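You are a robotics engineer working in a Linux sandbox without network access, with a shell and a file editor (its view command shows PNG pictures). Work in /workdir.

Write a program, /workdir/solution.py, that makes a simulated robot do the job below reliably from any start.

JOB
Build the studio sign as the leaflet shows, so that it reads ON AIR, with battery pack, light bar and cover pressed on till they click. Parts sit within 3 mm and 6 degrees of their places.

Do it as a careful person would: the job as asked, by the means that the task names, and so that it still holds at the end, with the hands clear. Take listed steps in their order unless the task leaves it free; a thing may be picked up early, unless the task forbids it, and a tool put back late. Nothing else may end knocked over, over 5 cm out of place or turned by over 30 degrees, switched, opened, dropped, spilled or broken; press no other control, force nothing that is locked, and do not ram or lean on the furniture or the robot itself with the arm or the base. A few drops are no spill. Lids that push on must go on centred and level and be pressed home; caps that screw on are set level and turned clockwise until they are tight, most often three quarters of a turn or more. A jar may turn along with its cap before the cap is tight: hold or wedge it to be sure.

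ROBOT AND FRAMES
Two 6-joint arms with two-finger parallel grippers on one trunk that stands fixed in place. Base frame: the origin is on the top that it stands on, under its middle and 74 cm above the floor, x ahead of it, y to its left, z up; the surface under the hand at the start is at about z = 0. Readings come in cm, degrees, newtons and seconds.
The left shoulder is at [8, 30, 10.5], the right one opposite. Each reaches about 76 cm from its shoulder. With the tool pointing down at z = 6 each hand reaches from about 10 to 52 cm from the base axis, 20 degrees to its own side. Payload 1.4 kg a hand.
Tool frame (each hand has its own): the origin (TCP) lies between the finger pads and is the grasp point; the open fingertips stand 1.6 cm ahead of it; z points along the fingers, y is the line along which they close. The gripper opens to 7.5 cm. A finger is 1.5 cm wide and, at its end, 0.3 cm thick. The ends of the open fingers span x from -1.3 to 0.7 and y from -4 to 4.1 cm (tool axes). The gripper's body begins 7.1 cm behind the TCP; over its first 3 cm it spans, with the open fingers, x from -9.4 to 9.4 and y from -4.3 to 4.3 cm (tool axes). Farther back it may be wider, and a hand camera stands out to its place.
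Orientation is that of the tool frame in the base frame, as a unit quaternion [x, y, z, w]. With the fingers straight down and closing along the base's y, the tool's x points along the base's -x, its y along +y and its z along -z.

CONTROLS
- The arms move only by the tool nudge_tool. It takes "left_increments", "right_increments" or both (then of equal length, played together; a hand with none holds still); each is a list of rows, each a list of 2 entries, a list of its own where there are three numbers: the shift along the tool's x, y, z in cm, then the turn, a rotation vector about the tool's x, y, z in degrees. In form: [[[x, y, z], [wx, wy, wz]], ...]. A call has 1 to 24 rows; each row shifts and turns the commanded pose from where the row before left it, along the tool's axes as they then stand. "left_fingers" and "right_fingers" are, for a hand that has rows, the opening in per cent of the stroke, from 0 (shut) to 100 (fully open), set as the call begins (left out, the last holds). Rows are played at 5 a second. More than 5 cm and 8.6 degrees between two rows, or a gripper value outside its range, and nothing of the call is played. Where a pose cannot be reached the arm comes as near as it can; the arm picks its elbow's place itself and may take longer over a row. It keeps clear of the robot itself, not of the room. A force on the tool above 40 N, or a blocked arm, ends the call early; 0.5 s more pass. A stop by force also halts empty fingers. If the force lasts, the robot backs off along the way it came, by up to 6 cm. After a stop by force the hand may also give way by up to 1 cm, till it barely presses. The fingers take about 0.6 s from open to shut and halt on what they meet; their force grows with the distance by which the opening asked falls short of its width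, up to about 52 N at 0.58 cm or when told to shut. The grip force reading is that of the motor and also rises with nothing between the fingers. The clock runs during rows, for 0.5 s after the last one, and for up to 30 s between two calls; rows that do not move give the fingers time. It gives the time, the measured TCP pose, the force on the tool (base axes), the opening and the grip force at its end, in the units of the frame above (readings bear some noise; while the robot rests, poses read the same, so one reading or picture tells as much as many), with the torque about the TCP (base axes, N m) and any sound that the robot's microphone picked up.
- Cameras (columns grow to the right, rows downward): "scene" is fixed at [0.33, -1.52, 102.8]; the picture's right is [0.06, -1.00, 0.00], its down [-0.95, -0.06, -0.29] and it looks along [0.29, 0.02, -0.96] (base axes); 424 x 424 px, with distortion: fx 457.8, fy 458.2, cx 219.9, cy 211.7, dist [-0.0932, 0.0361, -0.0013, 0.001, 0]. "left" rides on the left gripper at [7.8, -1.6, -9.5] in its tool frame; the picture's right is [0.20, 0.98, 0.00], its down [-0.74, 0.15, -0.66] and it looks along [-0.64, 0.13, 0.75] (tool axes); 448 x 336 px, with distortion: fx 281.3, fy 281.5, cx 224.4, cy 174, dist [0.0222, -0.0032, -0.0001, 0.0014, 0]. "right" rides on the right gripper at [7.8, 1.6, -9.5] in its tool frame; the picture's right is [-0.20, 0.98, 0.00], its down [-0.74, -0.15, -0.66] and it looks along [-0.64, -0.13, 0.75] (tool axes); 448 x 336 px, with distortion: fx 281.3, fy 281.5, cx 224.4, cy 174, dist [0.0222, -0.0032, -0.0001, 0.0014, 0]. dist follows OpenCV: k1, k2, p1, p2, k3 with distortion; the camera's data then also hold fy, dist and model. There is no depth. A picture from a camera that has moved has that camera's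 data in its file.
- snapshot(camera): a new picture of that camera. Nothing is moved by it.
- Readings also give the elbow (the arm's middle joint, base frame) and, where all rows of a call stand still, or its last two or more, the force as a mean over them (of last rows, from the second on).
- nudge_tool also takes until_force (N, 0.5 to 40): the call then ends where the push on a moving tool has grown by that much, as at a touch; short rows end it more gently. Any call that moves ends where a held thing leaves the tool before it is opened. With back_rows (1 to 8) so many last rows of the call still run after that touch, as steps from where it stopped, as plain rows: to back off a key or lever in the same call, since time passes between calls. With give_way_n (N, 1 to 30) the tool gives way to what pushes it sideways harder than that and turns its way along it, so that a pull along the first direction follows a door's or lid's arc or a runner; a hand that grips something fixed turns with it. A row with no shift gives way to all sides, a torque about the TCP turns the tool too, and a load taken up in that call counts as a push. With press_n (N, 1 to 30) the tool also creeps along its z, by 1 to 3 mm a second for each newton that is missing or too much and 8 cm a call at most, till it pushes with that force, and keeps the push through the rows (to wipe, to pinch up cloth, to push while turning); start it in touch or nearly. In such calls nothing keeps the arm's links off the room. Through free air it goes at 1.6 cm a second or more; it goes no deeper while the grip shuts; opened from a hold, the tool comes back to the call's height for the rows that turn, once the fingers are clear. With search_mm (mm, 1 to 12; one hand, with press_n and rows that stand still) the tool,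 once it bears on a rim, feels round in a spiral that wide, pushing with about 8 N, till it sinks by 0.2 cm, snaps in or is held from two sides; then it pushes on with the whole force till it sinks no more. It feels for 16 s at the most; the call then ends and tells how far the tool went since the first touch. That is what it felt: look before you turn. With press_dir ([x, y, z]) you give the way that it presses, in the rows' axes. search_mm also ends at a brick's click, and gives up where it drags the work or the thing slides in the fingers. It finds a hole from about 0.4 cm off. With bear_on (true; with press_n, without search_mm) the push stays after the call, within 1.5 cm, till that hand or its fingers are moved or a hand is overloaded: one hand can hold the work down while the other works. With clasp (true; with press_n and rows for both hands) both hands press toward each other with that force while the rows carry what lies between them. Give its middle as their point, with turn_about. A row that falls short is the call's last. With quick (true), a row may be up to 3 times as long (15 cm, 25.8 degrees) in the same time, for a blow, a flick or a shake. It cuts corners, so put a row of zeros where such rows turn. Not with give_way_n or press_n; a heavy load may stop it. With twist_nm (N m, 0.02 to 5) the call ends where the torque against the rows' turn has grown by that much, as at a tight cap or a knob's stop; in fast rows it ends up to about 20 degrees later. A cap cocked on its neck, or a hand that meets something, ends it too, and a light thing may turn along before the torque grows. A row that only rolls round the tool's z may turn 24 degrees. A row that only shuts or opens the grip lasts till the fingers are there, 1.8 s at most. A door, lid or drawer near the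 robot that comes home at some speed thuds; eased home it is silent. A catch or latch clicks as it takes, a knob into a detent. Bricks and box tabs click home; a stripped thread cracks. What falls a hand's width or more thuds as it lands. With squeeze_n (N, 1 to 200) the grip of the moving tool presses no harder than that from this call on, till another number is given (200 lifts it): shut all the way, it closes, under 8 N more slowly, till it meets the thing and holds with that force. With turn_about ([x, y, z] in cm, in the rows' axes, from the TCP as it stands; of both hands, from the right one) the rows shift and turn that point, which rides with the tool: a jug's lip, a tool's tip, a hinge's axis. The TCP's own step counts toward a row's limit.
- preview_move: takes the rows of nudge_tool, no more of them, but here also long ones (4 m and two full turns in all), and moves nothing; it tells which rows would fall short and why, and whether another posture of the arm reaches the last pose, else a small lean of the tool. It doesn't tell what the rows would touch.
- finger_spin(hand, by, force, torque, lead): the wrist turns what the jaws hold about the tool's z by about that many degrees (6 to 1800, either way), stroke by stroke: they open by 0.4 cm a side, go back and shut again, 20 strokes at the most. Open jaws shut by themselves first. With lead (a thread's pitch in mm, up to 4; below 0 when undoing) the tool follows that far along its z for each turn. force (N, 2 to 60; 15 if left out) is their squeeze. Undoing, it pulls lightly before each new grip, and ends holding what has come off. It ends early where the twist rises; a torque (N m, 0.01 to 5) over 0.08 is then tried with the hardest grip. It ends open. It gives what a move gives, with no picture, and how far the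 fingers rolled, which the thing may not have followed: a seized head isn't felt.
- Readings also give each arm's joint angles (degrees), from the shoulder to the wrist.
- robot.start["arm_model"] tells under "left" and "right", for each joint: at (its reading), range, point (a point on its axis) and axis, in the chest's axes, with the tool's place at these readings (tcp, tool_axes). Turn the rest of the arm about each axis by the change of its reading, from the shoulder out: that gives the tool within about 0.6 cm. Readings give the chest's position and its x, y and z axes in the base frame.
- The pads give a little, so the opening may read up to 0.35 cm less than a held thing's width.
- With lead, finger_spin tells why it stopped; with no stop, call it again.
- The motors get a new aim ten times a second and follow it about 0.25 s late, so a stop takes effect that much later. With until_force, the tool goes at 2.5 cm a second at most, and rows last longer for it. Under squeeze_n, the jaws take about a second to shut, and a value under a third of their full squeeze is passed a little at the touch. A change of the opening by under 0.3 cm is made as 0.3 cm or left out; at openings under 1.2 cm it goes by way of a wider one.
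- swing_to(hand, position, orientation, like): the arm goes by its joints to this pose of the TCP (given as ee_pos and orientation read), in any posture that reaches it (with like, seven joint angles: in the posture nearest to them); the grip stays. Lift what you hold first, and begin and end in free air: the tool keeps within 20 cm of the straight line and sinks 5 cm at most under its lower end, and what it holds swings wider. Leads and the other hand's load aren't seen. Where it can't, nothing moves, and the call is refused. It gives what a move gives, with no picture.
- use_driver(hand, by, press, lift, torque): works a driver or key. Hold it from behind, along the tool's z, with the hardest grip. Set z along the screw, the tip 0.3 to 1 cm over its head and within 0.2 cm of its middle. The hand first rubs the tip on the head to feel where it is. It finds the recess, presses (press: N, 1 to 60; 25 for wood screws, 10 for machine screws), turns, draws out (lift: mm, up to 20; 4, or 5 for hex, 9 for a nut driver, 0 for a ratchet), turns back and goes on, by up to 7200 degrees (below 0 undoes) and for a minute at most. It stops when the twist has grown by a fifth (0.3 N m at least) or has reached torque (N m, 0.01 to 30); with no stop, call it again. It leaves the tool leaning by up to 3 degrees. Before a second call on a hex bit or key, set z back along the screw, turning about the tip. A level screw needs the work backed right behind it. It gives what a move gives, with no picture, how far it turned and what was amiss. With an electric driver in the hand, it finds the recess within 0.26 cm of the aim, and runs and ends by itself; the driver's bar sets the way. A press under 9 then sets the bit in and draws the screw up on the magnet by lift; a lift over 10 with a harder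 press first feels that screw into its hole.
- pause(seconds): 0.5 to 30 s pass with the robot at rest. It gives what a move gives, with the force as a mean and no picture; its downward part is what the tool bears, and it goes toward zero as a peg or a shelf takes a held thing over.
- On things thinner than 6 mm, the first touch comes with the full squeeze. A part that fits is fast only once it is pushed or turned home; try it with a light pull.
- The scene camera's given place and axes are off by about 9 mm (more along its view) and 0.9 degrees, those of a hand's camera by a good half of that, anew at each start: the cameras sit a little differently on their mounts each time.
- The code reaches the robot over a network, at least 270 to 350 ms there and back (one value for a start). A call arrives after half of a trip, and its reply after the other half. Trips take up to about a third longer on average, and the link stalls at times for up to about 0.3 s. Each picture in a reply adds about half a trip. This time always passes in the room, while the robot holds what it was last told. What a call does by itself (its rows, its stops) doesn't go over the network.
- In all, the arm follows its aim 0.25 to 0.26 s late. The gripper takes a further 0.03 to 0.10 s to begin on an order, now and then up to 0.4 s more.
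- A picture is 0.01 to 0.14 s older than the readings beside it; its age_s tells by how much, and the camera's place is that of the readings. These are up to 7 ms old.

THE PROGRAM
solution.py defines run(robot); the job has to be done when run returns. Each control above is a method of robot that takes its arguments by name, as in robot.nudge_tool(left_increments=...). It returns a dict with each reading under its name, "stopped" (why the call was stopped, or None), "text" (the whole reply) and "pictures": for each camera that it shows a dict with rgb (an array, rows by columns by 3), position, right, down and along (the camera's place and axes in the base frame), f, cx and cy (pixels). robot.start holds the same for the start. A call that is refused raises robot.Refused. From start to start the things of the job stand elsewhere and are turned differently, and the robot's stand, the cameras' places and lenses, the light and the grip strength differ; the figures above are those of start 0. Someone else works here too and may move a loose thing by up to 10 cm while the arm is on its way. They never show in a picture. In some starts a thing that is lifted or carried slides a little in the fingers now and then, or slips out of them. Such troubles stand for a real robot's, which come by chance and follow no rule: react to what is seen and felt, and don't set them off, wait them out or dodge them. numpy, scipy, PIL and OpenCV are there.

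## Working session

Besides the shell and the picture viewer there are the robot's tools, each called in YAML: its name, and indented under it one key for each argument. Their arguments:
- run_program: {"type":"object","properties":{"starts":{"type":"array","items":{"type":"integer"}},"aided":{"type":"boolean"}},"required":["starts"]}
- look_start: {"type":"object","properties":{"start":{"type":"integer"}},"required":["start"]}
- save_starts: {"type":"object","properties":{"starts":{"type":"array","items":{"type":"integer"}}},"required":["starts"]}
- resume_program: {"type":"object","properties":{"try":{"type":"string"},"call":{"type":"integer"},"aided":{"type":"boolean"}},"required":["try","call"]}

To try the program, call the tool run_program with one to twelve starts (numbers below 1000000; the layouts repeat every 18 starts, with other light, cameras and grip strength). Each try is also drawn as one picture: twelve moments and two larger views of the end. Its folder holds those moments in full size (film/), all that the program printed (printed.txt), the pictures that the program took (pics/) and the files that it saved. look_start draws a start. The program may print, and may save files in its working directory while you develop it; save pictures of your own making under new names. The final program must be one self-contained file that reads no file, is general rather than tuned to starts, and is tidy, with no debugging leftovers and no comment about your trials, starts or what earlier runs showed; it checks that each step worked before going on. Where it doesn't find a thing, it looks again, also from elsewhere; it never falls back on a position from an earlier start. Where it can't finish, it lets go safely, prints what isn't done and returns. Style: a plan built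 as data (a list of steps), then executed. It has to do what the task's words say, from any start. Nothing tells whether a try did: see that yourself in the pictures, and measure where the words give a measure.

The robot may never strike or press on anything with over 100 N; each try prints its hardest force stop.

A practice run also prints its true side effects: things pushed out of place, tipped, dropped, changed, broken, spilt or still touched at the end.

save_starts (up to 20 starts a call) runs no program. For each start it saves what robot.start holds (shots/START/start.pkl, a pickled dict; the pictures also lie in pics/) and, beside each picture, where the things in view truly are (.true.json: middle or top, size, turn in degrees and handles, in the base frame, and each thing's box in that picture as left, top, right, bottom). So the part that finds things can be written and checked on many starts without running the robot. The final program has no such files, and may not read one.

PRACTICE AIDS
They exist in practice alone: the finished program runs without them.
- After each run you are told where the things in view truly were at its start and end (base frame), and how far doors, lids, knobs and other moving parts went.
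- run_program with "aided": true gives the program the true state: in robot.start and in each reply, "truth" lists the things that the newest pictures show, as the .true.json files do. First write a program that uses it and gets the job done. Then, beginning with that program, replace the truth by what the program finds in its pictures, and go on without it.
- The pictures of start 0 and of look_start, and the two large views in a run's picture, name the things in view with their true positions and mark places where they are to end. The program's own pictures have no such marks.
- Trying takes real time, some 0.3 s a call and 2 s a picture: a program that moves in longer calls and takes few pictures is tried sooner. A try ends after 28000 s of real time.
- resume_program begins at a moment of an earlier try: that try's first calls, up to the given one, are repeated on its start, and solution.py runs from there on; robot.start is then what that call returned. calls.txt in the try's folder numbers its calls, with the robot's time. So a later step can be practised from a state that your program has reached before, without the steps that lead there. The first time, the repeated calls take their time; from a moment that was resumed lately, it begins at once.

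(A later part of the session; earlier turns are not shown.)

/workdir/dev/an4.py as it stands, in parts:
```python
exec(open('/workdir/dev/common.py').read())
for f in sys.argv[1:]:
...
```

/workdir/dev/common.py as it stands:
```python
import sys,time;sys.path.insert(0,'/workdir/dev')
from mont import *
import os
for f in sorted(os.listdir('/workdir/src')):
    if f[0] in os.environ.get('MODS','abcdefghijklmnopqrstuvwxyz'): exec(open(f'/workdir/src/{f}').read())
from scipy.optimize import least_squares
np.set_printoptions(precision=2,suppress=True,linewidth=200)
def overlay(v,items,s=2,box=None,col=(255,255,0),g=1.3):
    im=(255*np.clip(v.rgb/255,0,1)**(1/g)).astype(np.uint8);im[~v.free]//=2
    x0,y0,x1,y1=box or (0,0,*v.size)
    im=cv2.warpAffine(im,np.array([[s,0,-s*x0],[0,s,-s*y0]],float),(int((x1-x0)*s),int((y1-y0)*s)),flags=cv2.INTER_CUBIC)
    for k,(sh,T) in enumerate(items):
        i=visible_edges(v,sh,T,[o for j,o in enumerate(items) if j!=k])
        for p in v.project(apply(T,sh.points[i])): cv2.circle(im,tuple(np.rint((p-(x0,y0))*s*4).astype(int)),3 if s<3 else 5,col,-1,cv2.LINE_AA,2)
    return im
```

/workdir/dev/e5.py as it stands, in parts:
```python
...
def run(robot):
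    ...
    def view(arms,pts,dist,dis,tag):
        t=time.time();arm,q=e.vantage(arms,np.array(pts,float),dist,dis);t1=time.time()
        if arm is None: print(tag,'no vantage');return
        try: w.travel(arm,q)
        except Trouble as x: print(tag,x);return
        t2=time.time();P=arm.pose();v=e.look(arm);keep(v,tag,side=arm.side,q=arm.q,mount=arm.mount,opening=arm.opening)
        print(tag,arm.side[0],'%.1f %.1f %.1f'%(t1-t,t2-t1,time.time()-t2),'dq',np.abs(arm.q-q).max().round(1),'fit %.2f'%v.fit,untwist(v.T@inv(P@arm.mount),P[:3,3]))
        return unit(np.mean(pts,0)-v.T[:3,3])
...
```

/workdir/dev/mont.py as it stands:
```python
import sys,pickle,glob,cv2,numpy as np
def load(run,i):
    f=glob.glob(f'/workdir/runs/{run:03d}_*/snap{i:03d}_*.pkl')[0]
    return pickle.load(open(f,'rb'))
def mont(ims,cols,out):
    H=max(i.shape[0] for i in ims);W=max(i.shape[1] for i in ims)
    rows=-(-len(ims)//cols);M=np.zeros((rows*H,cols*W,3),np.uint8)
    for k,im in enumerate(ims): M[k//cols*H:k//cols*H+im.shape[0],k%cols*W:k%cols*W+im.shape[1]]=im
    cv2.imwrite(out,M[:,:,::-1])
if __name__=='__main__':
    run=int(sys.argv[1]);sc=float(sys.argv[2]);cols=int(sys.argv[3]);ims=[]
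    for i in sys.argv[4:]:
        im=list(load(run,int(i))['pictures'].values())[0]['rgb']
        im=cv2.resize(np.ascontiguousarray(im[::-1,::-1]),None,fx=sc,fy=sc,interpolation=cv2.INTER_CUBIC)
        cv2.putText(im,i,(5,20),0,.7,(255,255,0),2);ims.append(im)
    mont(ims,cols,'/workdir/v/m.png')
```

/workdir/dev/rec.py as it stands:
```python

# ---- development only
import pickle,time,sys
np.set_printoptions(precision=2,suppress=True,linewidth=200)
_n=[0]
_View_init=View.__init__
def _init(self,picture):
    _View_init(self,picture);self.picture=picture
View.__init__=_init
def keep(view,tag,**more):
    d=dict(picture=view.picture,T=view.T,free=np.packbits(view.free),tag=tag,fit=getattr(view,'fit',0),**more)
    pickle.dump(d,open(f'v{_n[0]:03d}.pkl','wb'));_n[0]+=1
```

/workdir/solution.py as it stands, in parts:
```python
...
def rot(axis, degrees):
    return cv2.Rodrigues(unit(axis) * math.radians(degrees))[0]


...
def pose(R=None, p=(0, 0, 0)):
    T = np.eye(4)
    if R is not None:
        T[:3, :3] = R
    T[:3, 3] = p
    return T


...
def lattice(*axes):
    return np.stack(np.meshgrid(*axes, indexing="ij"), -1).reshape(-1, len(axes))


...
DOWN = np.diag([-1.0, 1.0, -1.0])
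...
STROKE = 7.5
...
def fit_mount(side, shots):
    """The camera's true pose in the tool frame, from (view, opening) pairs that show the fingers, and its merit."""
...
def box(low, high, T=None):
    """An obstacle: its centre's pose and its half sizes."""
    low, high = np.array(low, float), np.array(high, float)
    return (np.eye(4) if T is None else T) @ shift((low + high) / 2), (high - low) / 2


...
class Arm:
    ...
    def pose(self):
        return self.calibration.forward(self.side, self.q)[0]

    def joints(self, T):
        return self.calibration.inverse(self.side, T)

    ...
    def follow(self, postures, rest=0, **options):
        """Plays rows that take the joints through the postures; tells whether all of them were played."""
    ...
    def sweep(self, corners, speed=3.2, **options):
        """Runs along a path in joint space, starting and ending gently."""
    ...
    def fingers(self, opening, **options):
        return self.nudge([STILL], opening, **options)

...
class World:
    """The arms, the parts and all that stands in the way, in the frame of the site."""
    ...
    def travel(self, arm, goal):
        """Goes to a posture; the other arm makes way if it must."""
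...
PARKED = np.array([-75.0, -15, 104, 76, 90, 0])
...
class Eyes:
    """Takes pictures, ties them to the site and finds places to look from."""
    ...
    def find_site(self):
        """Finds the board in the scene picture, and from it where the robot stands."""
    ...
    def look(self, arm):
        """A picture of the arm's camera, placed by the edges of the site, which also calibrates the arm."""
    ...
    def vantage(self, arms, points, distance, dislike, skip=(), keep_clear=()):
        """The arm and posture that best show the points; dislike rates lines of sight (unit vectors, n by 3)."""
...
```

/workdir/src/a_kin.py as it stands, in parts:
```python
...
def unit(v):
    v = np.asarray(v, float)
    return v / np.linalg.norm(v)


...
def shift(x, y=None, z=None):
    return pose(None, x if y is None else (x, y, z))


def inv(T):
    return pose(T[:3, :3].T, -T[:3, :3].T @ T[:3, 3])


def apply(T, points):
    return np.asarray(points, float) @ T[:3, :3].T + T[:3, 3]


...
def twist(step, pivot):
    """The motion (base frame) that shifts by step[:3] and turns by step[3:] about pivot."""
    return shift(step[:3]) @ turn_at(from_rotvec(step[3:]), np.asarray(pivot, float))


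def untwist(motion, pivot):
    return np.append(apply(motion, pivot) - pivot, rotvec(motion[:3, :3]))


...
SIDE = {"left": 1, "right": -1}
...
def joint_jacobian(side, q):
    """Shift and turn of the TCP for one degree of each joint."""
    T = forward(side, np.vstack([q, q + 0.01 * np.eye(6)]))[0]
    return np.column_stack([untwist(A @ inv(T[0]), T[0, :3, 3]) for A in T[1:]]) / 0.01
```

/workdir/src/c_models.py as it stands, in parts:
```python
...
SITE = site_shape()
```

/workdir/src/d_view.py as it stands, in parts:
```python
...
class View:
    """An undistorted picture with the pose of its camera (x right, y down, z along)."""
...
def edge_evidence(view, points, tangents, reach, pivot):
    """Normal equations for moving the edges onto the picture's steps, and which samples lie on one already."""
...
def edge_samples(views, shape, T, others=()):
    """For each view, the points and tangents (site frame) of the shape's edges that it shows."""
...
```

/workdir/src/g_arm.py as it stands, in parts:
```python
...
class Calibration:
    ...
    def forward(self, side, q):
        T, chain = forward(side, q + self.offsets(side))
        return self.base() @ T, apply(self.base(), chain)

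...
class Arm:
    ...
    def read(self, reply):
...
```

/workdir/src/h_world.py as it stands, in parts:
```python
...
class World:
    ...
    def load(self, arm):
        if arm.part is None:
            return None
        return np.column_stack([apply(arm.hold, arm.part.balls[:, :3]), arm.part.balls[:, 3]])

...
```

run_program:
  starts: [4]
  aided: true

```text
start 4: the program ran to its end; ended at 148 s after 67 calls; force stops 0; side effects: none; picture: runs/009_start4/film.png
truly, at the start (base frame, cm): o-shaped letter middle [17.5, -6.5, 0.6], turned 136.0 degrees; n-shaped letter middle [49.5, 19.6, 3.5], turned -39.0 degrees; a-shaped letter middle [40.1, 9.8, 3.5], turned 175.0 degrees; i-shaped letter middle [44.8, 8.4, 3.5], turned -85.0 degrees; r-shaped letter middle [21.2, 10.7, 3.5], turned 46.0 degrees; red panel middle [35.5, -32.3, 4.9], turned 0.0 degrees; light bar middle [42.3, -20.3, 1.3], turned 108.0 degrees; battery pack middle [43.1, -7.5, 2.0], turned 10.0 degrees; sign cover middle [35.5, -43.5, 1.9], turned 0.0 degrees; field recorder middle [48.0, 28.5, 3.1], turned -90.0 degrees; blue lead middle [33.4, 39.5, 0.3]; headphone amp middle [48.0, 41.5, 3.7], turned -90.0 degrees; blue work board middle [35.5, -14.0, 1.3], turned -90.0 degrees; purple lead middle [25.5, 39.5, 0.3]; sign plinth middle [29.1, -14.0, 6.1], turned -90.0 degrees; studio sign leaflet middle [61.2, -14.1, 13.3], turned -90.0 degrees
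truly, at the end (base frame, cm): o-shaped letter middle [17.5, -6.5, 0.6], turned 136.0 degrees; n-shaped letter middle [49.5, 19.6, 3.5], turned -39.0 degrees; a-shaped letter middle [40.1, 9.8, 3.5], turned 175.0 degrees; i-shaped letter middle [44.8, 8.4, 3.5], turned -85.0 degrees; r-shaped letter middle [21.2, 10.7, 3.5], turned 46.0 degrees; red panel middle [35.5, -32.3, 4.9], turned 0.0 degrees; light bar middle [42.3, -20.3, 1.3], turned 108.0 degrees; battery pack middle [43.1, -7.5, 2.0], turned 10.0 degrees; sign cover middle [35.5, -43.5, 1.9], turned 0.0 degrees; purple plug middle [23.4, 53.4, 0.6], turned 0.0 degrees; purple plug middle [27.6, 53.4, 0.6], turned 0.0 degrees; purple lead middle [25.5, 39.5, 0.3]; sign plinth middle [29.1, -14.0, 6.1], turned -90.0 degrees; blue plug middle [31.4, 54.5, 0.7], turned 0.0 degrees; blue work board middle [35.5, -14.0, 1.3], turned -90.0 degrees; purple t-shirt middle [36.3, -61.2, 4.4], its own corners (two of the hem, then the upper outer ends) [[35.5, -51.8, 0.3], [38.1, -62.2, 0.2], [23.4, -53.1, 1.2], [42.2, -54.3, 0.1]], the middle of its top edge [33.1, -72.2, 0.5], 12% lying open
mount 0.9418506694194707 [ 0.21  0.19 -0.3   0.08 -0.14 -0.03]
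mount 0.9267633201277523 [-0.51  0.28  0.34  0.43 -0.28  0.41]
cal l 0.0 8.7 2.2 dq 0.4 fit 0.76 [-1.66  1.73 -0.77  3.69  2.04 -0.42]
cal l 0.2 4.9 1.4 dq 0.9 fit 0.71 [-0.04 -0.08  0.01 -0.13  0.32  0.19]
cal r 0.0 10.5 1.8 dq 1.2 fit 0.78 [-2.1  -0.32 -0.02  2.29  0.35 -1.08]
cal r 0.1 18.3 1.9 dq 1.6 fit 0.69 [-0.7   0.58 -0.38 -0.4   0.46 -0.41]
o-shaped letter r 0.0 4.1 1.4 dq 2.1 fit 0.64 [-0.34 -0.31 -0.23 -0.99  0.23  0.44]
o-shaped letter r 0.0 6.1 2.4 dq 0.6 fit 0.66 [-0.07 -0.4  -0.32 -0.65 -0.15 -0.24]
n-shaped letter l 0.0 10.3 1.8 dq 1.7 fit 0.78 [ 0.27  0.03  0.2  -0.42 -0.17  0.29]
n-shaped letter l 0.0 7.6 2.0 dq 1.5 fit 0.84 [ 0.17 -0.27  0.1  -0.36 -0.22  0.05]
a-shaped letter l 0.0 4.8 1.4 dq 1.6 fit 0.63 [-0.04  0.09 -0.    0.17  0.4  -0.11]
a-shaped letter l 0.0 5.0 1.7 dq 2.0 fit 0.71 [ 0.12 -0.08 -0.04  0.03 -0.03 -0.19]
i-shaped letter l 0.0 2.8 1.3 dq 0.4 fit 0.80 [ 0.07 -0.1   0.17 -0.14 -0.08 -0.01]
i-shaped letter l 0.0 5.5 1.7 dq 0.9 fit 0.70 [ 0.21 -0.07  0.01 -0.18 -0.22  0.46]
r-shaped letter r 0.0 4.4 1.3 dq 0.3 fit 0.67 [ 0.06 -0.39 -0.45 -0.83  0.09 -0.09]
r-shaped letter r 0.0 12.3 1.4 dq 0.7 fit 0.53 [-0.61  0.1  -0.41  0.01 -0.01  0.31]
light bar r 0.0 4.2 1.1 dq 0.5 fit 0.83 [ 0.02 -0.11  0.25  0.28 -0.76 -0.09]
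light bar r 0.0 2.9 1.1 dq 1.2 fit 0.77 [ 0.02  0.17  0.17  0.3  -0.02  0.14]
battery pack r 0.0 2.7 1.4 dq 0.7 fit 0.70 [-0.01 -0.3  -0.11 -0.45 -0.06 -0.27]
battery pack r 0.0 3.9 1.1 dq 0.2 fit 0.87 [-0.04 -0.18 -0.11 -0.16  0.13 -0.34]
red panel r 0.0 2.7 1.5 dq 0.5 fit 0.76 [ 0.09  0.02  0.15  0.24 -0.71  0.09]
red panel r 0.0 4.7 1.3 dq 0.7 fit 0.75 [ 0.04 -0.05  0.09  0.34 -0.56  0.08]
sign cover r 0.0 3.3 1.9 dq 0.9 fit 0.56 [-0.09  0.06 -0.29  0.33  0.36  0.18]
sign cover r 0.0 5.8 1.3 dq 0.5 fit 0.90 [ 0.24  0.09  0.14  0.19 -1.02 -0.28]
[-1.92 -0.28 -1.96 -1.1  -0.56  1.25  3.12  1.51 -0.17  0.01  0.   -0.   -0.01  0.    0.01  0.2  -0.24  0.03  0.14 -2.32  0.68  0.15 -0.2  -0.27 -0.3  -0.46  0.24]
[-0.18  0.76  0.  ]
```

```bash
cd /workdir; cat >> dev/rec.py <<'E'
_log=open('log.txt','w',buffering=1);_print=print
def print(*a,**k): _print(*a,file=_log,**k)
E
sed -i "s/keep(v,tag,side=arm.side,q=arm.q,/keep(v,tag,side=arm.side,lead=arm.lead,q=arm.q,/" dev/e5.py; cat src/*.py dev/rec.py dev/e5.py > solution.py
```

```text
(no output)
```

run_program:
  starts: [1,2,3,8,9,12,14,15]
  aided: true

```text
start 1: the program ran to its end; ended at 152 s after 67 calls; force stops 0; side effects: none; picture: runs/010_start1/film.png
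truly, at the start (base frame, cm): o-shaped letter middle [19.6, 11.8, 2.9], turned 88.0 degrees; n-shaped letter middle [53.6, 29.2, 0.6], turned 114.0 degrees; a-shaped letter middle [49.7, 20.8, 3.5], turned 132.0 degrees; i-shaped letter middle [43.8, 28.1, 3.5], turned 130.0 degrees; r-shaped letter middle [26.6, 35.2, 0.6], turned 146.0 degrees; red panel middle [35.5, -22.3, 4.9], turned 0.0 degrees; light bar middle [39.5, 0.0, 1.7], turned -90.0 degrees; battery pack middle [45.1, 2.6, 2.0], turned 155.0 degrees; sign cover middle [35.5, -33.5, 1.9], turned 0.0 degrees; field recorder middle [48.0, 38.5, 3.1], turned -90.0 degrees; blue lead middle [33.4, 49.5, 0.3]; purple t-shirt middle [36.3, -51.2, 4.4], its own corners (two of the hem, then the upper outer ends) [[35.5, -41.8, 0.3], [38.1, -52.2, 0.2], [23.4, -43.1, 1.2], [42.2, -44.3, 0.1]], the middle of its top edge [33.1, -62.2, 0.5], 12% lying open; headphone amp middle [48.0, 51.5, 3.7], turned -90.0 degrees; purple lead middle [25.5, 49.5, 0.3]; blue work board middle [35.5, -4.0, 1.3], turned -90.0 degrees; sign plinth middle [29.1, -4.0, 6.1], turned -90.0 degrees
truly, at the end (base frame, cm): o-shaped letter middle [19.6, 11.8, 2.9], turned 88.0 degrees; n-shaped letter middle [53.6, 29.2, 0.6], turned 114.0 degrees; a-shaped letter middle [49.7, 20.8, 3.5], turned 132.0 degrees; i-shaped letter middle [43.8, 28.1, 3.5], turned 130.0 degrees; r-shaped letter middle [26.6, 35.2, 0.6], turned 146.0 degrees; red panel middle [35.5, -22.3, 4.9], turned 0.0 degrees; light bar middle [39.5, 0.0, 1.7], turned -90.0 degrees; battery pack middle [45.1, 2.6, 2.0], turned 155.0 degrees; sign cover middle [35.5, -33.5, 1.9], turned 0.0 degrees; purple lead middle [25.5, 49.5, 0.3]; blue work board middle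 [35.5, -4.0, 1.3], turned -90.0 degrees; sign plinth middle [29.1, -4.0, 6.1], turned -90.0 degrees; purple plug middle [27.6, 63.4, 0.6], turned 0.0 degrees; blue lead middle [33.4, 49.5, 0.3]; purple t-shirt middle [36.3, -51.2, 4.4], its own corners (two of the hem, then the upper outer ends) [[35.5, -41.8, 0.3], [38.1, -52.2, 0.2], [23.4, -43.1, 1.2], [42.2, -44.3, 0.1]], the middle of its top edge [33.1, -62.2, 0.5], 12% lying open; blue plug middle [31.4, 64.5, 0.7], turned 0.0 degrees

start 2: the program ran to its end; ended at 146 s after 65 calls; force stops 0; side effects: none; picture: runs/010_start2/film.png
truly, at the start (base frame, cm): o-shaped letter middle [29.3, 12.8, 3.5], turned 90.0 degrees; n-shaped letter middle [35.5, 18.0, 3.5], turned -90.0 degrees; a-shaped letter middle [39.9, 23.9, 3.5], turned 177.0 degrees; i-shaped letter middle [39.0, 37.7, 1.4], turned -88.0 degrees; r-shaped letter middle [31.4, 26.5, 3.5], turned 41.0 degrees; red panel middle [35.5, -22.3, 4.9], turned 0.0 degrees; light bar middle [42.3, 4.9, 1.3], turned 63.0 degrees; battery pack middle [34.9, -27.1, 2.0], turned 91.0 degrees; sign cover middle [35.5, -33.5, 1.9], turned 0.0 degrees; field recorder middle [48.0, 38.5, 3.1], turned -90.0 degrees; purple t-shirt middle [36.3, -51.2, 4.4], its own corners (two of the hem, then the upper outer ends) [[35.5, -41.8, 0.3], [38.1, -52.2, 0.2], [23.4, -43.1, 1.2], [42.2, -44.3, 0.1]], the middle of its top edge [33.1, -62.2, 0.5], 12% lying open; blue lead middle [33.4, 49.5, 0.3]; headphone amp middle [48.0, 51.5, 3.7], turned -90.0 degrees; purple lead middle [25.5, 49.5, 0.3]; blue work board middle [35.5, -4.0, 1.3], turned -90.0 degrees; sign plinth middle [29.1, -4.0, 6.1], turned -90.0 degrees
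truly, at the end (base frame, cm): o-shaped letter middle [29.3, 12.8, 3.5], turned 90.0 degrees; n-shaped letter middle [35.5, 18.0, 3.5], turned -90.0 degrees; a-shaped letter middle [39.9, 23.9, 3.5], turned 177.0 degrees; r-shaped letter middle [31.4, 26.5, 3.5], turned 41.0 degrees; red panel middle [35.5, -22.3, 4.9], turned 0.0 degrees; light bar middle [42.3, 4.9, 1.3], turned 63.0 degrees; battery pack middle [34.9, -27.1, 2.0], turned 91.0 degrees; sign cover middle [35.5, -33.5, 1.9], turned 0.0 degrees; blue work board middle [35.5, -4.0, 1.3], turned -90.0 degrees; studio sign leaflet middle [61.7, 3.5, 13.3], turned -89.0 degrees; sign plinth middle [29.1, -4.0, 6.1], turned -90.0 degrees; field recorder middle [48.0, 38.5, 3.1], turned -90.0 degrees; purple t-shirt middle [36.3, -51.2, 4.4], its own corners (two of the hem, then the upper outer ends) [[35.5, -41.8, 0.3], [38.1, -52.2, 0.2], [23.4, -43.1, 1.2], [42.2, -44.3, 0.1]], the middle of its top edge [33.1, -62.2, 0.5], 12% lying open; blue lead middle [33.4, 49.5, 0.3]; headphone amp middle [48.0, 51.5, 3.7], turned -90.0 degrees; purple lead middle [25.5, 49.5, 0.3]

start 3: the program ran to its end; ended at 141 s after 64 calls; force stops 0; side effects: none; picture: runs/010_start3/film.png
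truly, at the start (base frame, cm): o-shaped letter middle [17.4, 15.5, 2.9], turned 151.0 degrees; n-shaped letter middle [49.3, 29.2, 3.5], turned 85.0 degrees; a-shaped letter middle [40.1, 22.1, 3.5], turned 131.0 degrees; i-shaped letter middle [33.9, 35.2, 0.6], turned -154.0 degrees; r-shaped letter middle [17.3, 25.1, 0.6], turned 77.0 degrees; red panel middle [35.5, -22.3, 4.9], turned 0.0 degrees; light bar middle [46.5, 8.1, 1.3], turned -83.0 degrees; battery pack middle [43.7, -6.6, 2.0], turned -116.0 degrees; sign cover middle [35.5, -33.5, 1.9], turned 0.0 degrees; field recorder middle [48.0, 38.5, 3.1], turned -90.0 degrees; purple t-shirt middle [36.3, -51.2, 4.4], its own corners (two of the hem, then the upper outer ends) [[35.5, -41.8, 0.3], [38.1, -52.2, 0.2], [23.4, -43.1, 1.2], [42.2, -44.3, 0.1]], the middle of its top edge [33.1, -62.2, 0.5], 12% lying open; blue lead middle [33.4, 49.5, 0.3]; headphone amp middle [48.0, 51.5, 3.7], turned -90.0 degrees; purple lead middle [25.5, 49.5, 0.3]; blue work board middle [35.5, -4.0, 1.3], turned -90.0 degrees; sign plinth middle [29.1, -4.0, 6.1], turned -90.0 degrees
truly, at the end (base frame, cm): o-shaped letter middle [17.4, 15.5, 2.9], turned 151.0 degrees; n-shaped letter middle [49.3, 29.2, 3.5], turned 85.0 degrees; a-shaped letter middle [40.1, 22.1, 3.5], turned 131.0 degrees; i-shaped letter middle [33.9, 35.2, 0.6], turned -154.0 degrees; r-shaped letter middle [17.3, 25.1, 0.6], turned 77.0 degrees; red panel middle [35.5, -22.3, 4.9], turned 0.0 degrees; light bar middle [46.5, 8.1, 1.3], turned -83.0 degrees; battery pack middle [43.7, -6.6, 2.0], turned -116.0 degrees; sign cover middle [35.5, -33.5, 1.9], turned 0.0 degrees; purple lead middle [25.5, 49.5, 0.3]; blue work board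 middle [35.5, -4.0, 1.3], turned -90.0 degrees; sign plinth middle [29.1, -4.0, 6.1], turned -90.0 degrees; blue lead middle [33.4, 49.5, 0.3]; studio sign leaflet middle [61.8, -6.7, 13.3], turned -91.0 degrees; purple t-shirt middle [36.3, -51.2, 4.4], its own corners (two of the hem, then the upper outer ends) [[35.5, -41.8, 0.3], [38.1, -52.2, 0.2], [23.4, -43.1, 1.2], [42.2, -44.3, 0.1]], the middle of its top edge [33.1, -62.2, 0.5], 12% lying open; headphone amp middle [48.0, 51.5, 3.7], turned -90.0 degrees

start 8: the program ran to its end; ended at 143 s after 65 calls; force stops 0; side effects: none; picture: runs/010_start8/film.png
truly, at the start (base frame, cm): o-shaped letter middle [17.2, -15.0, 2.9], turned 64.0 degrees; n-shaped letter middle [40.6, -0.8, 3.5], turned 158.0 degrees; a-shaped letter middle [43.4, 7.2, 3.5], turned 135.0 degrees; i-shaped letter middle [49.6, 7.9, 3.5], turned 78.0 degrees; r-shaped letter middle [8.0, 5.3, 2.9], turned -160.0 degrees; red panel middle [35.5, -42.3, 4.9], turned 0.0 degrees; light bar middle [44.4, -17.8, 1.3], turned 100.0 degrees; battery pack middle [46.6, -31.4, 2.0], turned -8.0 degrees; sign cover middle [35.5, -53.5, 1.9], turned 0.0 degrees; headphone amp middle [48.0, 31.5, 3.7], turned -90.0 degrees; blue lead middle [33.4, 29.5, 0.3]; blue work board middle [35.5, -24.0, 1.3], turned -90.0 degrees; sign plinth middle [29.1, -24.0, 6.1], turned -90.0 degrees; field recorder middle [48.0, 18.5, 3.1], turned -90.0 degrees; purple lead middle [25.5, 29.5, 0.3]; blue plug middle [35.6, 44.5, 0.7], turned 0.0 degrees
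truly, at the end (base frame, cm): o-shaped letter middle [17.2, -15.0, 2.9], turned 64.0 degrees; n-shaped letter middle [40.6, -0.8, 3.5], turned 158.0 degrees; a-shaped letter middle [43.4, 7.2, 3.5], turned 135.0 degrees; i-shaped letter middle [49.6, 7.9, 3.5], turned 78.0 degrees; r-shaped letter middle [8.0, 5.3, 2.9], turned -160.0 degrees; red panel middle [35.5, -42.3, 4.9], turned 0.0 degrees; light bar middle [44.4, -17.8, 1.3], turned 100.0 degrees; battery pack middle [46.6, -31.4, 2.0], turned -8.0 degrees; sign cover middle [35.5, -53.5, 1.9], turned 0.0 degrees; purple plug middle [23.4, 43.4, 0.6], turned 0.0 degrees; yellow plug middle [23.4, 58.3, 0.6], turned 180.0 degrees; purple plug middle [27.6, 43.4, 0.6], turned 0.0 degrees; yellow plug middle [27.6, 58.3, 0.6], turned -180.0 degrees; blue plug middle [31.4, 44.5, 0.7], turned 0.0 degrees; purple t-shirt middle [36.3, -71.2, 4.4], its own corners (two of the hem, then the upper outer ends) [[35.5, -61.8, 0.3], [38.1, -72.2, 0.2], [23.4, -63.1, 1.2], [42.2, -64.3, 0.1]], the middle of its top edge [33.1, -82.2, 0.5], 12% lying open; sign plinth middle [29.1, -24.0, 6.1], turned -90.0 degrees

start 9: the program ran to its end; ended at 127 s after 64 calls; force stops 0; side effects: none; picture: runs/010_start9/film.png
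truly, at the start (base frame, cm): o-shaped letter middle [17.5, 2.9, 2.9], turned 101.0 degrees; n-shaped letter middle [35.5, 18.0, 3.5], turned -90.0 degrees; a-shaped letter middle [55.4, 26.5, 1.1], turned -3.0 degrees; i-shaped letter middle [39.3, 24.8, 3.5], turned -62.0 degrees; r-shaped letter middle [18.5, 16.4, 0.9], turned 147.0 degrees; red panel middle [35.5, -22.3, 4.9], turned 0.0 degrees; light bar middle [42.6, 3.1, 1.3], turned 77.0 degrees; battery pack middle [43.6, -12.7, 2.0], turned -64.0 degrees; sign cover middle [35.5, -33.5, 1.9], turned 0.0 degrees; field recorder middle [48.0, 38.5, 3.1], turned -90.0 degrees; purple t-shirt middle [36.3, -51.2, 4.4], its own corners (two of the hem, then the upper outer ends) [[35.5, -41.8, 0.3], [38.1, -52.2, 0.2], [23.4, -43.1, 1.2], [42.2, -44.3, 0.1]], the middle of its top edge [33.1, -62.2, 0.5], 12% lying open; blue lead middle [33.4, 49.5, 0.3]; headphone amp middle [48.0, 51.5, 3.7], turned -90.0 degrees; purple lead middle [25.5, 49.5, 0.3]; blue work board middle [35.5, -4.0, 1.3], turned -90.0 degrees; sign plinth middle [29.1, -4.0, 6.1], turned -90.0 degrees
truly, at the end (base frame, cm): o-shaped letter middle [17.5, 2.9, 2.9], turned 101.0 degrees; n-shaped letter middle [35.5, 18.0, 3.5], turned -90.0 degrees; a-shaped letter middle [55.4, 26.5, 1.1], turned -3.0 degrees; i-shaped letter middle [39.3, 24.8, 3.5], turned -62.0 degrees; red panel middle [35.5, -22.3, 4.9], turned 0.0 degrees; light bar middle [42.6, 3.1, 1.3], turned 77.0 degrees; battery pack middle [43.6, -12.7, 2.0], turned -64.0 degrees; sign cover middle [35.5, -33.5, 1.9], turned 0.0 degrees; sign plinth middle [29.1, -4.0, 6.1], turned -90.0 degrees; blue work board middle [35.5, -4.0, 1.3], turned -90.0 degrees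; purple t-shirt middle [36.3, -51.2, 4.4], its own corners (two of the hem, then the upper outer ends) [[35.5, -41.8, 0.3], [38.1, -52.2, 0.2], [23.4, -43.1, 1.2], [42.2, -44.3, 0.1]], the middle of its top edge [33.1, -62.2, 0.5], 12% lying open; studio sign leaflet middle [61.0, -4.0, 13.3], turned -90.0 degrees

start 12: the program ran to its end; ended at 146 s after 68 calls; force stops 0; side effects: none; picture: runs/010_start12/film.png
truly, at the start (base frame, cm): o-shaped letter middle [24.5, 23.0, 3.5], turned 42.0 degrees; n-shaped letter middle [53.4, 33.4, 0.6], turned -76.0 degrees; a-shaped letter middle [44.3, 39.5, 3.5], turned 162.0 degrees; i-shaped letter middle [39.7, 28.5, 3.5], turned -40.0 degrees; r-shaped letter middle [13.7, 45.8, 2.9], turned 130.0 degrees; red panel middle [35.5, -12.3, 4.9], turned 0.0 degrees; light bar middle [44.8, 1.1, 1.3], turned 98.0 degrees; battery pack middle [36.9, -16.8, 2.0], turned -138.0 degrees; sign cover middle [35.5, -23.5, 1.9], turned 0.0 degrees; purple t-shirt middle [36.2, -41.2, 4.3], its own corners (two of the hem, then the upper outer ends) [[35.5, -31.8, 0.3], [38.1, -42.2, 0.2], [23.3, -33.2, 1.2], [42.2, -34.3, 0.1]], the middle of its top edge [33.1, -52.2, 0.5], 12% lying open; field recorder middle [48.0, 48.5, 3.1], turned -90.0 degrees; blue work board middle [35.5, 6.0, 1.3], turned -90.0 degrees; sign plinth middle [29.1, 6.0, 6.1], turned -90.0 degrees; studio sign leaflet middle [61.0, 6.0, 13.3], turned -90.0 degrees; blue lead middle [33.4, 59.5, 0.3]; headphone amp middle [48.0, 61.5, 3.7], turned -90.0 degrees
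truly, at the end (base frame, cm): o-shaped letter middle [24.5, 23.0, 3.5], turned 42.0 degrees; n-shaped letter middle [53.4, 33.4, 0.6], turned -76.0 degrees; a-shaped letter middle [44.3, 39.5, 3.5], turned 162.0 degrees; i-shaped letter middle [39.7, 28.5, 3.5], turned -40.0 degrees; r-shaped letter middle [13.7, 45.8, 2.9], turned 130.0 degrees; red panel middle [35.5, -12.3, 4.9], turned 0.0 degrees; light bar middle [44.8, 1.1, 1.3], turned 98.0 degrees; battery pack middle [36.9, -16.8, 2.0], turned -138.0 degrees; sign cover middle [35.5, -23.5, 1.9], turned 0.0 degrees; purple t-shirt middle [36.2, -41.2, 4.3], its own corners (two of the hem, then the upper outer ends) [[35.5, -31.8, 0.3], [38.1, -42.2, 0.2], [23.3, -33.2, 1.2], [42.2, -34.3, 0.1]], the middle of its top edge [33.1, -52.2, 0.5], 12% lying open; purple lead middle [25.5, 59.5, 0.3]; blue lead middle [33.4, 59.5, 0.3]; purple plug middle [23.4, 73.4, 0.6], turned 0.0 degrees; sign plinth middle [29.1, 6.0, 6.1], turned -90.0 degrees; purple plug middle [27.6, 73.4, 0.6], turned 0.0 degrees; field recorder middle [48.0, 48.5, 3.1], turned -90.0 degrees

start 14: the program ran to its end; ended at 149 s after 67 calls; force stops 0; side effects: none; picture: runs/010_start14/film.png
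truly, at the start (base frame, cm): o-shaped letter middle [13.3, -6.1, 0.9], turned -42.0 degrees; n-shaped letter middle [48.6, 19.8, 0.6], turned -113.0 degrees; a-shaped letter middle [44.5, 15.2, 3.5], turned -167.0 degrees; i-shaped letter middle [32.0, 29.7, 0.6], turned 23.0 degrees; r-shaped letter middle [25.3, 22.8, 3.5], turned -153.0 degrees; red panel middle [30.5, -27.3, 4.9], turned 0.0 degrees; light bar middle [38.8, 2.8, 1.3], turned 109.0 degrees; battery pack middle [42.0, -11.5, 2.0], turned 146.0 degrees; sign cover middle [30.5, -38.5, 1.9], turned 0.0 degrees; field recorder middle [43.0, 33.5, 3.1], turned -90.0 degrees; headphone amp middle [43.0, 46.5, 3.7], turned -90.0 degrees; blue lead middle [28.4, 44.5, 0.3]; blue work board middle [30.5, -9.0, 1.3], turned -90.0 degrees; studio sign leaflet middle [56.0, -9.0, 13.3], turned -90.0 degrees; purple lead middle [20.5, 44.5, 0.3]; sign plinth middle [24.1, -9.0, 6.1], turned -90.0 degrees
truly, at the end (base frame, cm): o-shaped letter middle [13.3, -6.1, 0.9], turned -42.0 degrees; n-shaped letter middle [48.6, 19.8, 0.6], turned -113.0 degrees; a-shaped letter middle [44.5, 15.2, 3.5], turned -167.0 degrees; i-shaped letter middle [32.0, 29.7, 0.6], turned 23.0 degrees; r-shaped letter middle [25.3, 22.8, 3.5], turned -153.0 degrees; red panel middle [30.5, -27.3, 4.9], turned 0.0 degrees; light bar middle [38.8, 2.8, 1.3], turned 109.0 degrees; battery pack middle [42.0, -11.5, 2.0], turned 146.0 degrees; sign cover middle [30.5, -38.5, 1.9], turned 0.0 degrees; purple lead middle [20.5, 44.5, 0.3]; purple plug middle [22.6, 58.4, 0.6], turned 0.0 degrees; blue plug middle [26.4, 59.5, 0.7], turned 0.0 degrees; blue lead middle [28.4, 44.5, 0.3]; sign plinth middle [24.1, -9.0, 6.1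], turned -90.0 degrees; blue work board middle [30.5, -9.0, 1.3], turned -90.0 degrees; purple t-shirt middle [31.3, -56.2, 4.4], its own corners (two of the hem, then the upper outer ends) [[30.5, -46.8, 0.3], [33.1, -57.2, 0.2], [18.4, -48.1, 1.2], [37.2, -49.3, 0.1]], the middle of its top edge [28.1, -67.2, 0.5], 12% lying open

start 15: the program ran to its end; ended at 133 s after 65 calls; force stops 0; side effects: none; picture: runs/010_start15/film.png
truly, at the start (base frame, cm): o-shaped letter middle [17.5, 12.3, 3.5], turned -15.0 degrees; n-shaped letter middle [49.1, 23.4, 0.6], turned 106.0 degrees; a-shaped letter middle [33.5, 29.7, 0.6], turned 180.0 degrees; i-shaped letter middle [36.4, 17.0, 3.5], turned -3.0 degrees; r-shaped letter middle [24.8, 16.3, 3.5], turned 82.0 degrees; red panel middle [30.5, -27.3, 4.9], turned 0.0 degrees; light bar middle [41.5, -11.7, 1.3], turned -92.0 degrees; battery pack middle [35.0, -10.1, 2.0], turned -145.0 degrees; sign cover middle [30.5, -38.5, 1.9], turned 0.0 degrees; field recorder middle [43.0, 33.5, 3.1], turned -90.0 degrees; headphone amp middle [43.0, 46.5, 3.7], turned -90.0 degrees; blue lead middle [28.4, 44.5, 0.3]; studio sign leaflet middle [56.3, -11.5, 13.3], turned -89.0 degrees; blue work board middle [30.5, -9.0, 1.3], turned -90.0 degrees; purple lead middle [20.5, 44.5, 0.3]; sign plinth middle [24.1, -9.0, 6.1], turned -90.0 degrees
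truly, at the end (base frame, cm): o-shaped letter middle [17.5, 12.3, 3.5], turned -15.0 degrees; n-shaped letter middle [49.1, 23.4, 0.6], turned 106.0 degrees; a-shaped letter middle [33.5, 29.7, 0.6], turned 180.0 degrees; i-shaped letter middle [36.4, 17.0, 3.5], turned -3.0 degrees; r-shaped letter middle [24.8, 16.3, 3.5], turned 82.0 degrees; red panel middle [30.5, -27.3, 4.9], turned 0.0 degrees; light bar middle [41.5, -11.7, 1.3], turned -92.0 degrees; battery pack middle [35.0, -10.1, 2.0], turned -145.0 degrees; sign cover middle [30.5, -38.5, 1.9], turned 0.0 degrees; purple t-shirt middle [31.3, -56.2, 4.4], its own corners (two of the hem, then the upper outer ends) [[30.5, -46.8, 0.3], [33.1, -57.2, 0.2], [18.4, -48.1, 1.2], [37.2, -49.3, 0.1]], the middle of its top edge [28.1, -67.2, 0.5], 12% lying open; purple plug middle [18.4, 58.4, 0.6], turned 0.0 degrees; purple lead middle [20.5, 44.5, 0.3]; purple plug middle [22.6, 58.4, 0.6], turned 0.0 degrees; blue plug middle [26.4, 59.5, 0.7], turned 0.0 degrees; blue lead middle [28.4, 44.5, 0.3]; blue plug middle [30.6, 59.5, 0.7], turned 0.0 degrees
```

```bash
cd /workdir; for d in runs/010*; do echo $d; grep -o 'fit [0-9.]*' $d/log.txt | cut -c5- | tr '\n' ' '; grep -v fit $d/log.txt | grep -v '^\[' ; done
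```

```text
runs/010_start1
0.53 0.53 0.80 0.72 0.56 0.65 0.62 0.55 0.64 0.72 0.63 0.61 0.62 0.59 0.65 0.71 0.66 0.68 0.71 0.62 0.63 0.80 mount 0.9323442361747916 [-0.24  0.41  0.22  0.03  0.15 -0.01]
mount 0.9388779475967166 [-0.24  0.06  0.35  0.01 -0.37 -0.15]
runs/010_start12
0.77 0.75 0.81 0.79 0.72 0.73 0.78 0.62 0.71 0.68 0.75 0.68 0.00 0.58 0.81 0.73 0.73 0.64 0.75 0.70 0.86 0.71 mount 0.9509981035427894 [ 0.13 -0.04 -0.15  0.03  0.3   0.3 ]
mount 0.9302045931665727 [ 0.91 -0.59  0.17  0.28  0.14  0.2 ]
runs/010_start14
0.64 0.74 0.68 0.67 0.78 0.75 0.48 0.00 0.94 0.64 0.61 0.51 0.68 0.59 0.53 0.67 0.77 0.69 0.75 0.82 0.52 0.78 mount 0.9251856209153502 [-0.35  0.07  0.3  -0.03  0.08  0.24]
mount 0.9172029417195919 [ 0.39 -0.28 -0.98  0.29 -0.01 -0.12]
runs/010_start15
0.55 0.62 0.78 0.75 0.51 0.59 0.63 0.00 0.57 0.57 0.58 0.52 0.53 0.48 0.83 0.91 0.83 0.75 0.68 0.85 0.92 0.71 mount 0.9405614774603718 [-0.11 -0.15  1.02 -0.11 -0.13 -0.44]
mount 0.9313295605452319 [-0.21  0.11 -0.07 -0.39  0.09  0.29]
runs/010_start2
0.64 0.44 0.57 0.51 0.48 0.52 0.55 0.62 0.69 0.59 0.73 0.99 0.61 0.68 0.70 0.71 0.64 0.59 0.43 0.58 0.59 0.89 mount 0.9534073810557334 [ 0.1  -0.14  0.23  0.12  0.06  0.06]
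mount 0.9081747016557986 [-0.34  0.04  0.62 -0.26  0.76  0.34]
runs/010_start3
0.83 0.70 0.68 0.78 0.62 0.55 0.78 0.64 0.72 0.66 0.83 0.61 0.67 0.62 0.58 0.86 0.68 0.68 0.75 0.73 0.75 mount 0.9279854257523721 [-0.57  0.13  0.44 -0.24  0.36  0.15]
mount 0.7019375712000628 [-1.59 -0.58  1.25  0.06 -0.15 -0.31]
r-shaped letter no free way for the left arm
runs/010_start8
0.84 0.81 0.71 0.72 0.71 0.55 0.61 0.64 0.66 0.64 0.62 0.58 0.00 0.50 0.73 0.61 0.60 0.89 0.63 0.75 0.59 0.93 mount 0.9648038251195711 [ 0.61  0.02 -0.68 -0.05  0.43  0.27]
mount 0.8883920784026728 [ 0.4  -0.23 -0.49 -0.33 -0.05 -0.47]
runs/010_start9
0.60 0.73 0.76 0.76 0.71 0.70 0.53 0.60 0.60 0.53 0.51 0.51 0.51 0.65 0.79 0.71 0.63 0.65 0.71 0.79 0.73 0.87 mount 0.9295969459557927 [-0.06  0.27  0.05 -0.08  0.02 -0.38]
mount 0.9305602202627032 [-0.1  -0.2   0.45  0.28 -0.31 -0.09]
```

```bash
cd /workdir; cat >> dev/common.py <<'E'
def views(run):
    out=[]
    for f in sorted(glob.glob(f'/workdir/runs/{run}/v*.pkl')):
        d=pickle.load(open(f,'rb'));v=View(d['picture']);v.__dict__.update({k:x for k,x in d.items() if k!='free'})
        v.free=np.unpackbits(d['free'])[:v.size[0]*v.size[1]].reshape(v.size[::-1])>0;out.append(v)
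    return out
RUNS=sorted(os.path.basename(d) for d in glob.glob('/workdir/runs/010*'))
E
cat > dev/an5.py <<'E'
exec(open('/workdir/dev/common.py').read())
def gravity(h,q):
    T,ch=forward(h,q);b=ch[0];u=unit((ch[3]-b)*[1,1,0]);g=apply(T,(-3,0,-11))
    r=lambda p:(p-b)@u
    t2=(r(ch[1])*1.6+r(ch[2])*.9+r(g)*.9)/60;t3=((r(ch[2])-r(ch[1]))*.9+(r(g)-r(ch[1]))*.9)/40;t4=(r(g)-r(ch[2]))/12
    J=joint_jacobian(h,q);ax=J[3:].T
    t5=np.cross(g-ch[3],-Z)@ax[4]/10
    return np.array([0,t2,t3,t4,t5,0])
res_all={}
for run in RUNS:
  V=[v for v in views(run) if v.tag!='scene' and v.fit>.4]
  for h in SIDE:
    vs=[v for v in V if v.side==h];L=[];G=[]
    if len(vs)<9: continue
    for v in vs:
        piv=(v.T@inv(v.mount))[:3,3];(_,p,t),=edge_samples([v],SITE,np.eye(4));H,g,fit=edge_evidence(v,p,t,2,piv)
        C=np.linalg.inv(H+np.eye(6)*.01)+np.diag([.03,.03,.03,.08,.08,.08])**2;L.append(np.linalg.cholesky(np.linalg.inv(C)).T);G.append(gravity(h,v.q))
    b=np.array(views(run)[0].truth['blue work board']['centre'])*(1,1,0)
    def res(x,sg):
        out=[]
        for v,l,g in zip(vs,L,G):
            T=twist(x[24:30],[0,0,0])@shift(-b)@forward(h,v.q+x[:6]+x[6:12]*g+x[12:18]*np.clip(v.lead/.3,-1,1))[0]
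            M=twist(x[18:24],[0,0,0])
            out.append(l@untwist(v.T@inv(v.mount)@inv(T@M),T[:3,3]))
        return np.concatenate(out+[x/sg])
    print(run[4:],h,len(vs),end=' ')
    for nm,a,c,d in[('off',0,0,0),('mount',0,0,1),('sag',1,0,0),('lash',0,1,0),('sag+m',1,0,1),('all',1,1,1)]:
        sg=np.array([3]*6+[a+1e-3]*6+[c*.3+1e-3]*6+[d*.1+1e-3]*3+[d*.5+1e-3]*3+[.1,.1,1e-3,1e-3,1e-3,.1])
        s=least_squares(res,np.zeros(30),args=(sg,),loss='soft_l1',f_scale=2,x_scale=sg,max_nfev=12);print(nm,'%.0f'%s.cost,end=' ')
    print('\n   ',s.x[:6],s.x[7:11],s.x[12:18],s.x[18:24])
E
timeout 560 python3 dev/an5.py
```

```text
start1 left 17 off 345 mount 306 sag 304 lash 297 sag+m 452 all 244 
    [-0.74  0.47  1.59  2.05 -1.16  1.81] [-0.09 -1.37  1.61  0.2 ] [-0.24 -0.05 -0.04  0.06 -0.11 -0.15] [ 0.1  -0.05 -0.08 -0.26 -0.27  0.02]
start12 left 10 off 185 mount 145 sag 171 lash 151 sag+m 122 all 100 
    [ 0.17 -1.11  1.26  2.11  0.65 -2.96] [ 0.57 -0.21  0.84  0.41] [-0.25 -0.1   0.04 -0.1  -0.06  0.  ] [ 0.16  0.03 -0.21 -0.13 -0.07  0.  ]
start12 right 11 off 141 mount 127 sag 155 lash 121 sag+m 124 all 95 
    [ 0.47 -0.43  0.    2.11  3.    5.25] [0.3  0.08 0.72 0.74] [-0.13 -0.02  0.02 -0.06  0.05 -0.13] [ 0.08  0.03  0.03  0.18 -0.07  0.07]
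start14 left 17 off 342 mount 302 sag 334 lash 286 sag+m 333 all 275 
    [-0.89  1.2  -0.16  2.23 -2.05  0.33] [-0.1   0.    1.   -0.38] [-0.2  -0.23 -0.2  -0.09 -0.2   0.01] [ 0.08 -0.   -0.11  0.11 -0.08 -0.  ]
start15 left 12 off 249 mount 212 sag 236 lash 233 sag+m 181 all 164 
    [ 0.32  1.58 -0.63  0.61  0.12  0.78] [-0.55 -0.39 -0.38  0.71] [-0.12 -0.16 -0.11 -0.1  -0.11  0.  ] [-0.04 -0.06 -0.08  0.35  0.4   0.1 ]
start15 right 9 off 93 mount 64 sag 80 lash 67 sag+m 55 all 45 
    [ 0.69 -0.48 -0.92  2.24  2.14 -2.31] [0.41 0.85 0.03 0.51] [-0.22  0.01  0.04  0.07 -0.11  0.  ] [ 0.13  0.01 -0.14  0.42  0.15 -0.07]
start2 left 13 off 213 mount 139 sag 158 lash 167 sag+m 130 all 116 
    [-0.04  0.64  0.5   1.65 -0.36 -4.99] [-0.45 -0.51  0.05  0.83] [-0.17 -0.05 -0.07 -0.08 -0.05 -0.02] [ 0.07 -0.02 -0.24 -0.23  0.05  0.16]
start2 right 9 off 163 mount 128 sag 156 lash 156 sag+m 119 all 93 
    [-0.81  0.64  1.24  0.31  0.52  2.14] [ 0.41 -1.59 -0.95  2.02] [-0.16 -0.58 -0.16 -0.15  0.    0.17] [-0.21  0.09  0.02 -0.71  0.11 -0.12]
start3 left 14 off 228 mount 180 sag 142 lash 183 sag+m 126 all 94 
    [-0.41 -0.91  0.72  0.86 -0.68  0.78] [0.48 0.13 0.38 0.48] [-0.16 -0.13 -0.08 -0.09 -0.05 -0.07] [ 0.12 -0.01 -0.19 -0.13 -0.18 -0.03]
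start8 right 19 off 430 mount 260 sag 232 lash 347 sag+m 171 all 140 
    [-0.31 -1.22 -0.65 -0.79 -0.75  3.58] [0.51 0.81 0.25 1.39] [-0.18 -0.05 -0.   -0.05 -0.05 -0.08] [ 0.14  0.01 -0.23  0.02 -0.24  0.07]
start9 left 17 off 366 mount 345 sag 327 lash 352 sag+m 306 all 297 
    [ 1.31  0.4  -1.76 -1.65  2.13 -1.46] [ 0.07  0.46  1.56 -0.04] [-0.03 -0.06  0.06  0.1   0.02 -0.01] [ 0.12 -0.02  0.01 -0.17  0.    0.07]
```

```bash
cd /workdir; cat > dev/e6.py <<'E'
def run(robot):
    w=World(robot);e=Eyes(robot,w)
    _snap=robot.snapshot
    for arm in w.arms.values():
        arm.sweep([arm.q,np.array([0,12,70,84,90,0.]),np.array([0,-20,96,80,90,0.]),PARKED])
        shots=[]
        for opening in (4.5, 2.0, STROKE):
            arm.fingers(opening)
            shots.append((View(robot.snapshot(camera=arm.side)["pictures"][arm.side]), arm.opening));keep(shots[-1][0],'mount',side=arm.side,opening=arm.opening)
        arm.mount, fit = fit_mount(arm.side, shots)
    v=e.find_site();truth={t['name']:t for t in robot.snapshot(camera='scene')['truth']}
    b=np.array(truth['blue work board']['centre'])*(1,1,0);keep(v,'scene',truth=truth)
    w.surroundings=[box((-.2,-30,0),(15,30,30),pose(rot(Y,27),(16,0,0))),box((36,-150,0),(50,150,100)),box((7,37,0),(20,120,7.5)),box((14,52,0),(40,120,28)),box((-16,-62,0),(14,-37,15)),box((-11.4,-18.8,0),(11.4,-17.8,9.2))]
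    side='left' if b[1]>-5 else 'right';arm=w.arms[side];s=SIDE[side]
    pl=lattice((-11,-2),(-10,10),[3.2])
    for az in(-60*s,10*s):
        d=rot(Z,az)@rot(Y,55)@X
        w.travel(arm,e.vantage([arm],pl,32,lambda s:8*(1-s@d))[1]);e.look(arm)
    w.travel(arm,arm.joints(pose(rot(X,-15*s)@rot(Z,-90*s)@DOWN,(-6,0,11))));e.look(arm)
    for j in range(6):
        for d in [1.]+[-.25]*5+[.25]*5:
            arm.follow([arm.q+d*np.eye(6)[j]],rest=1);v=e.look(arm)
            keep(v,'loop',j=j,side=side,q=arm.q,mount=arm.mount,lead=arm.lead,force=arm.reply[side+'_force'])
E
cat src/*.py dev/rec.py dev/e6.py > solution.py
```

```text
(no output)
```

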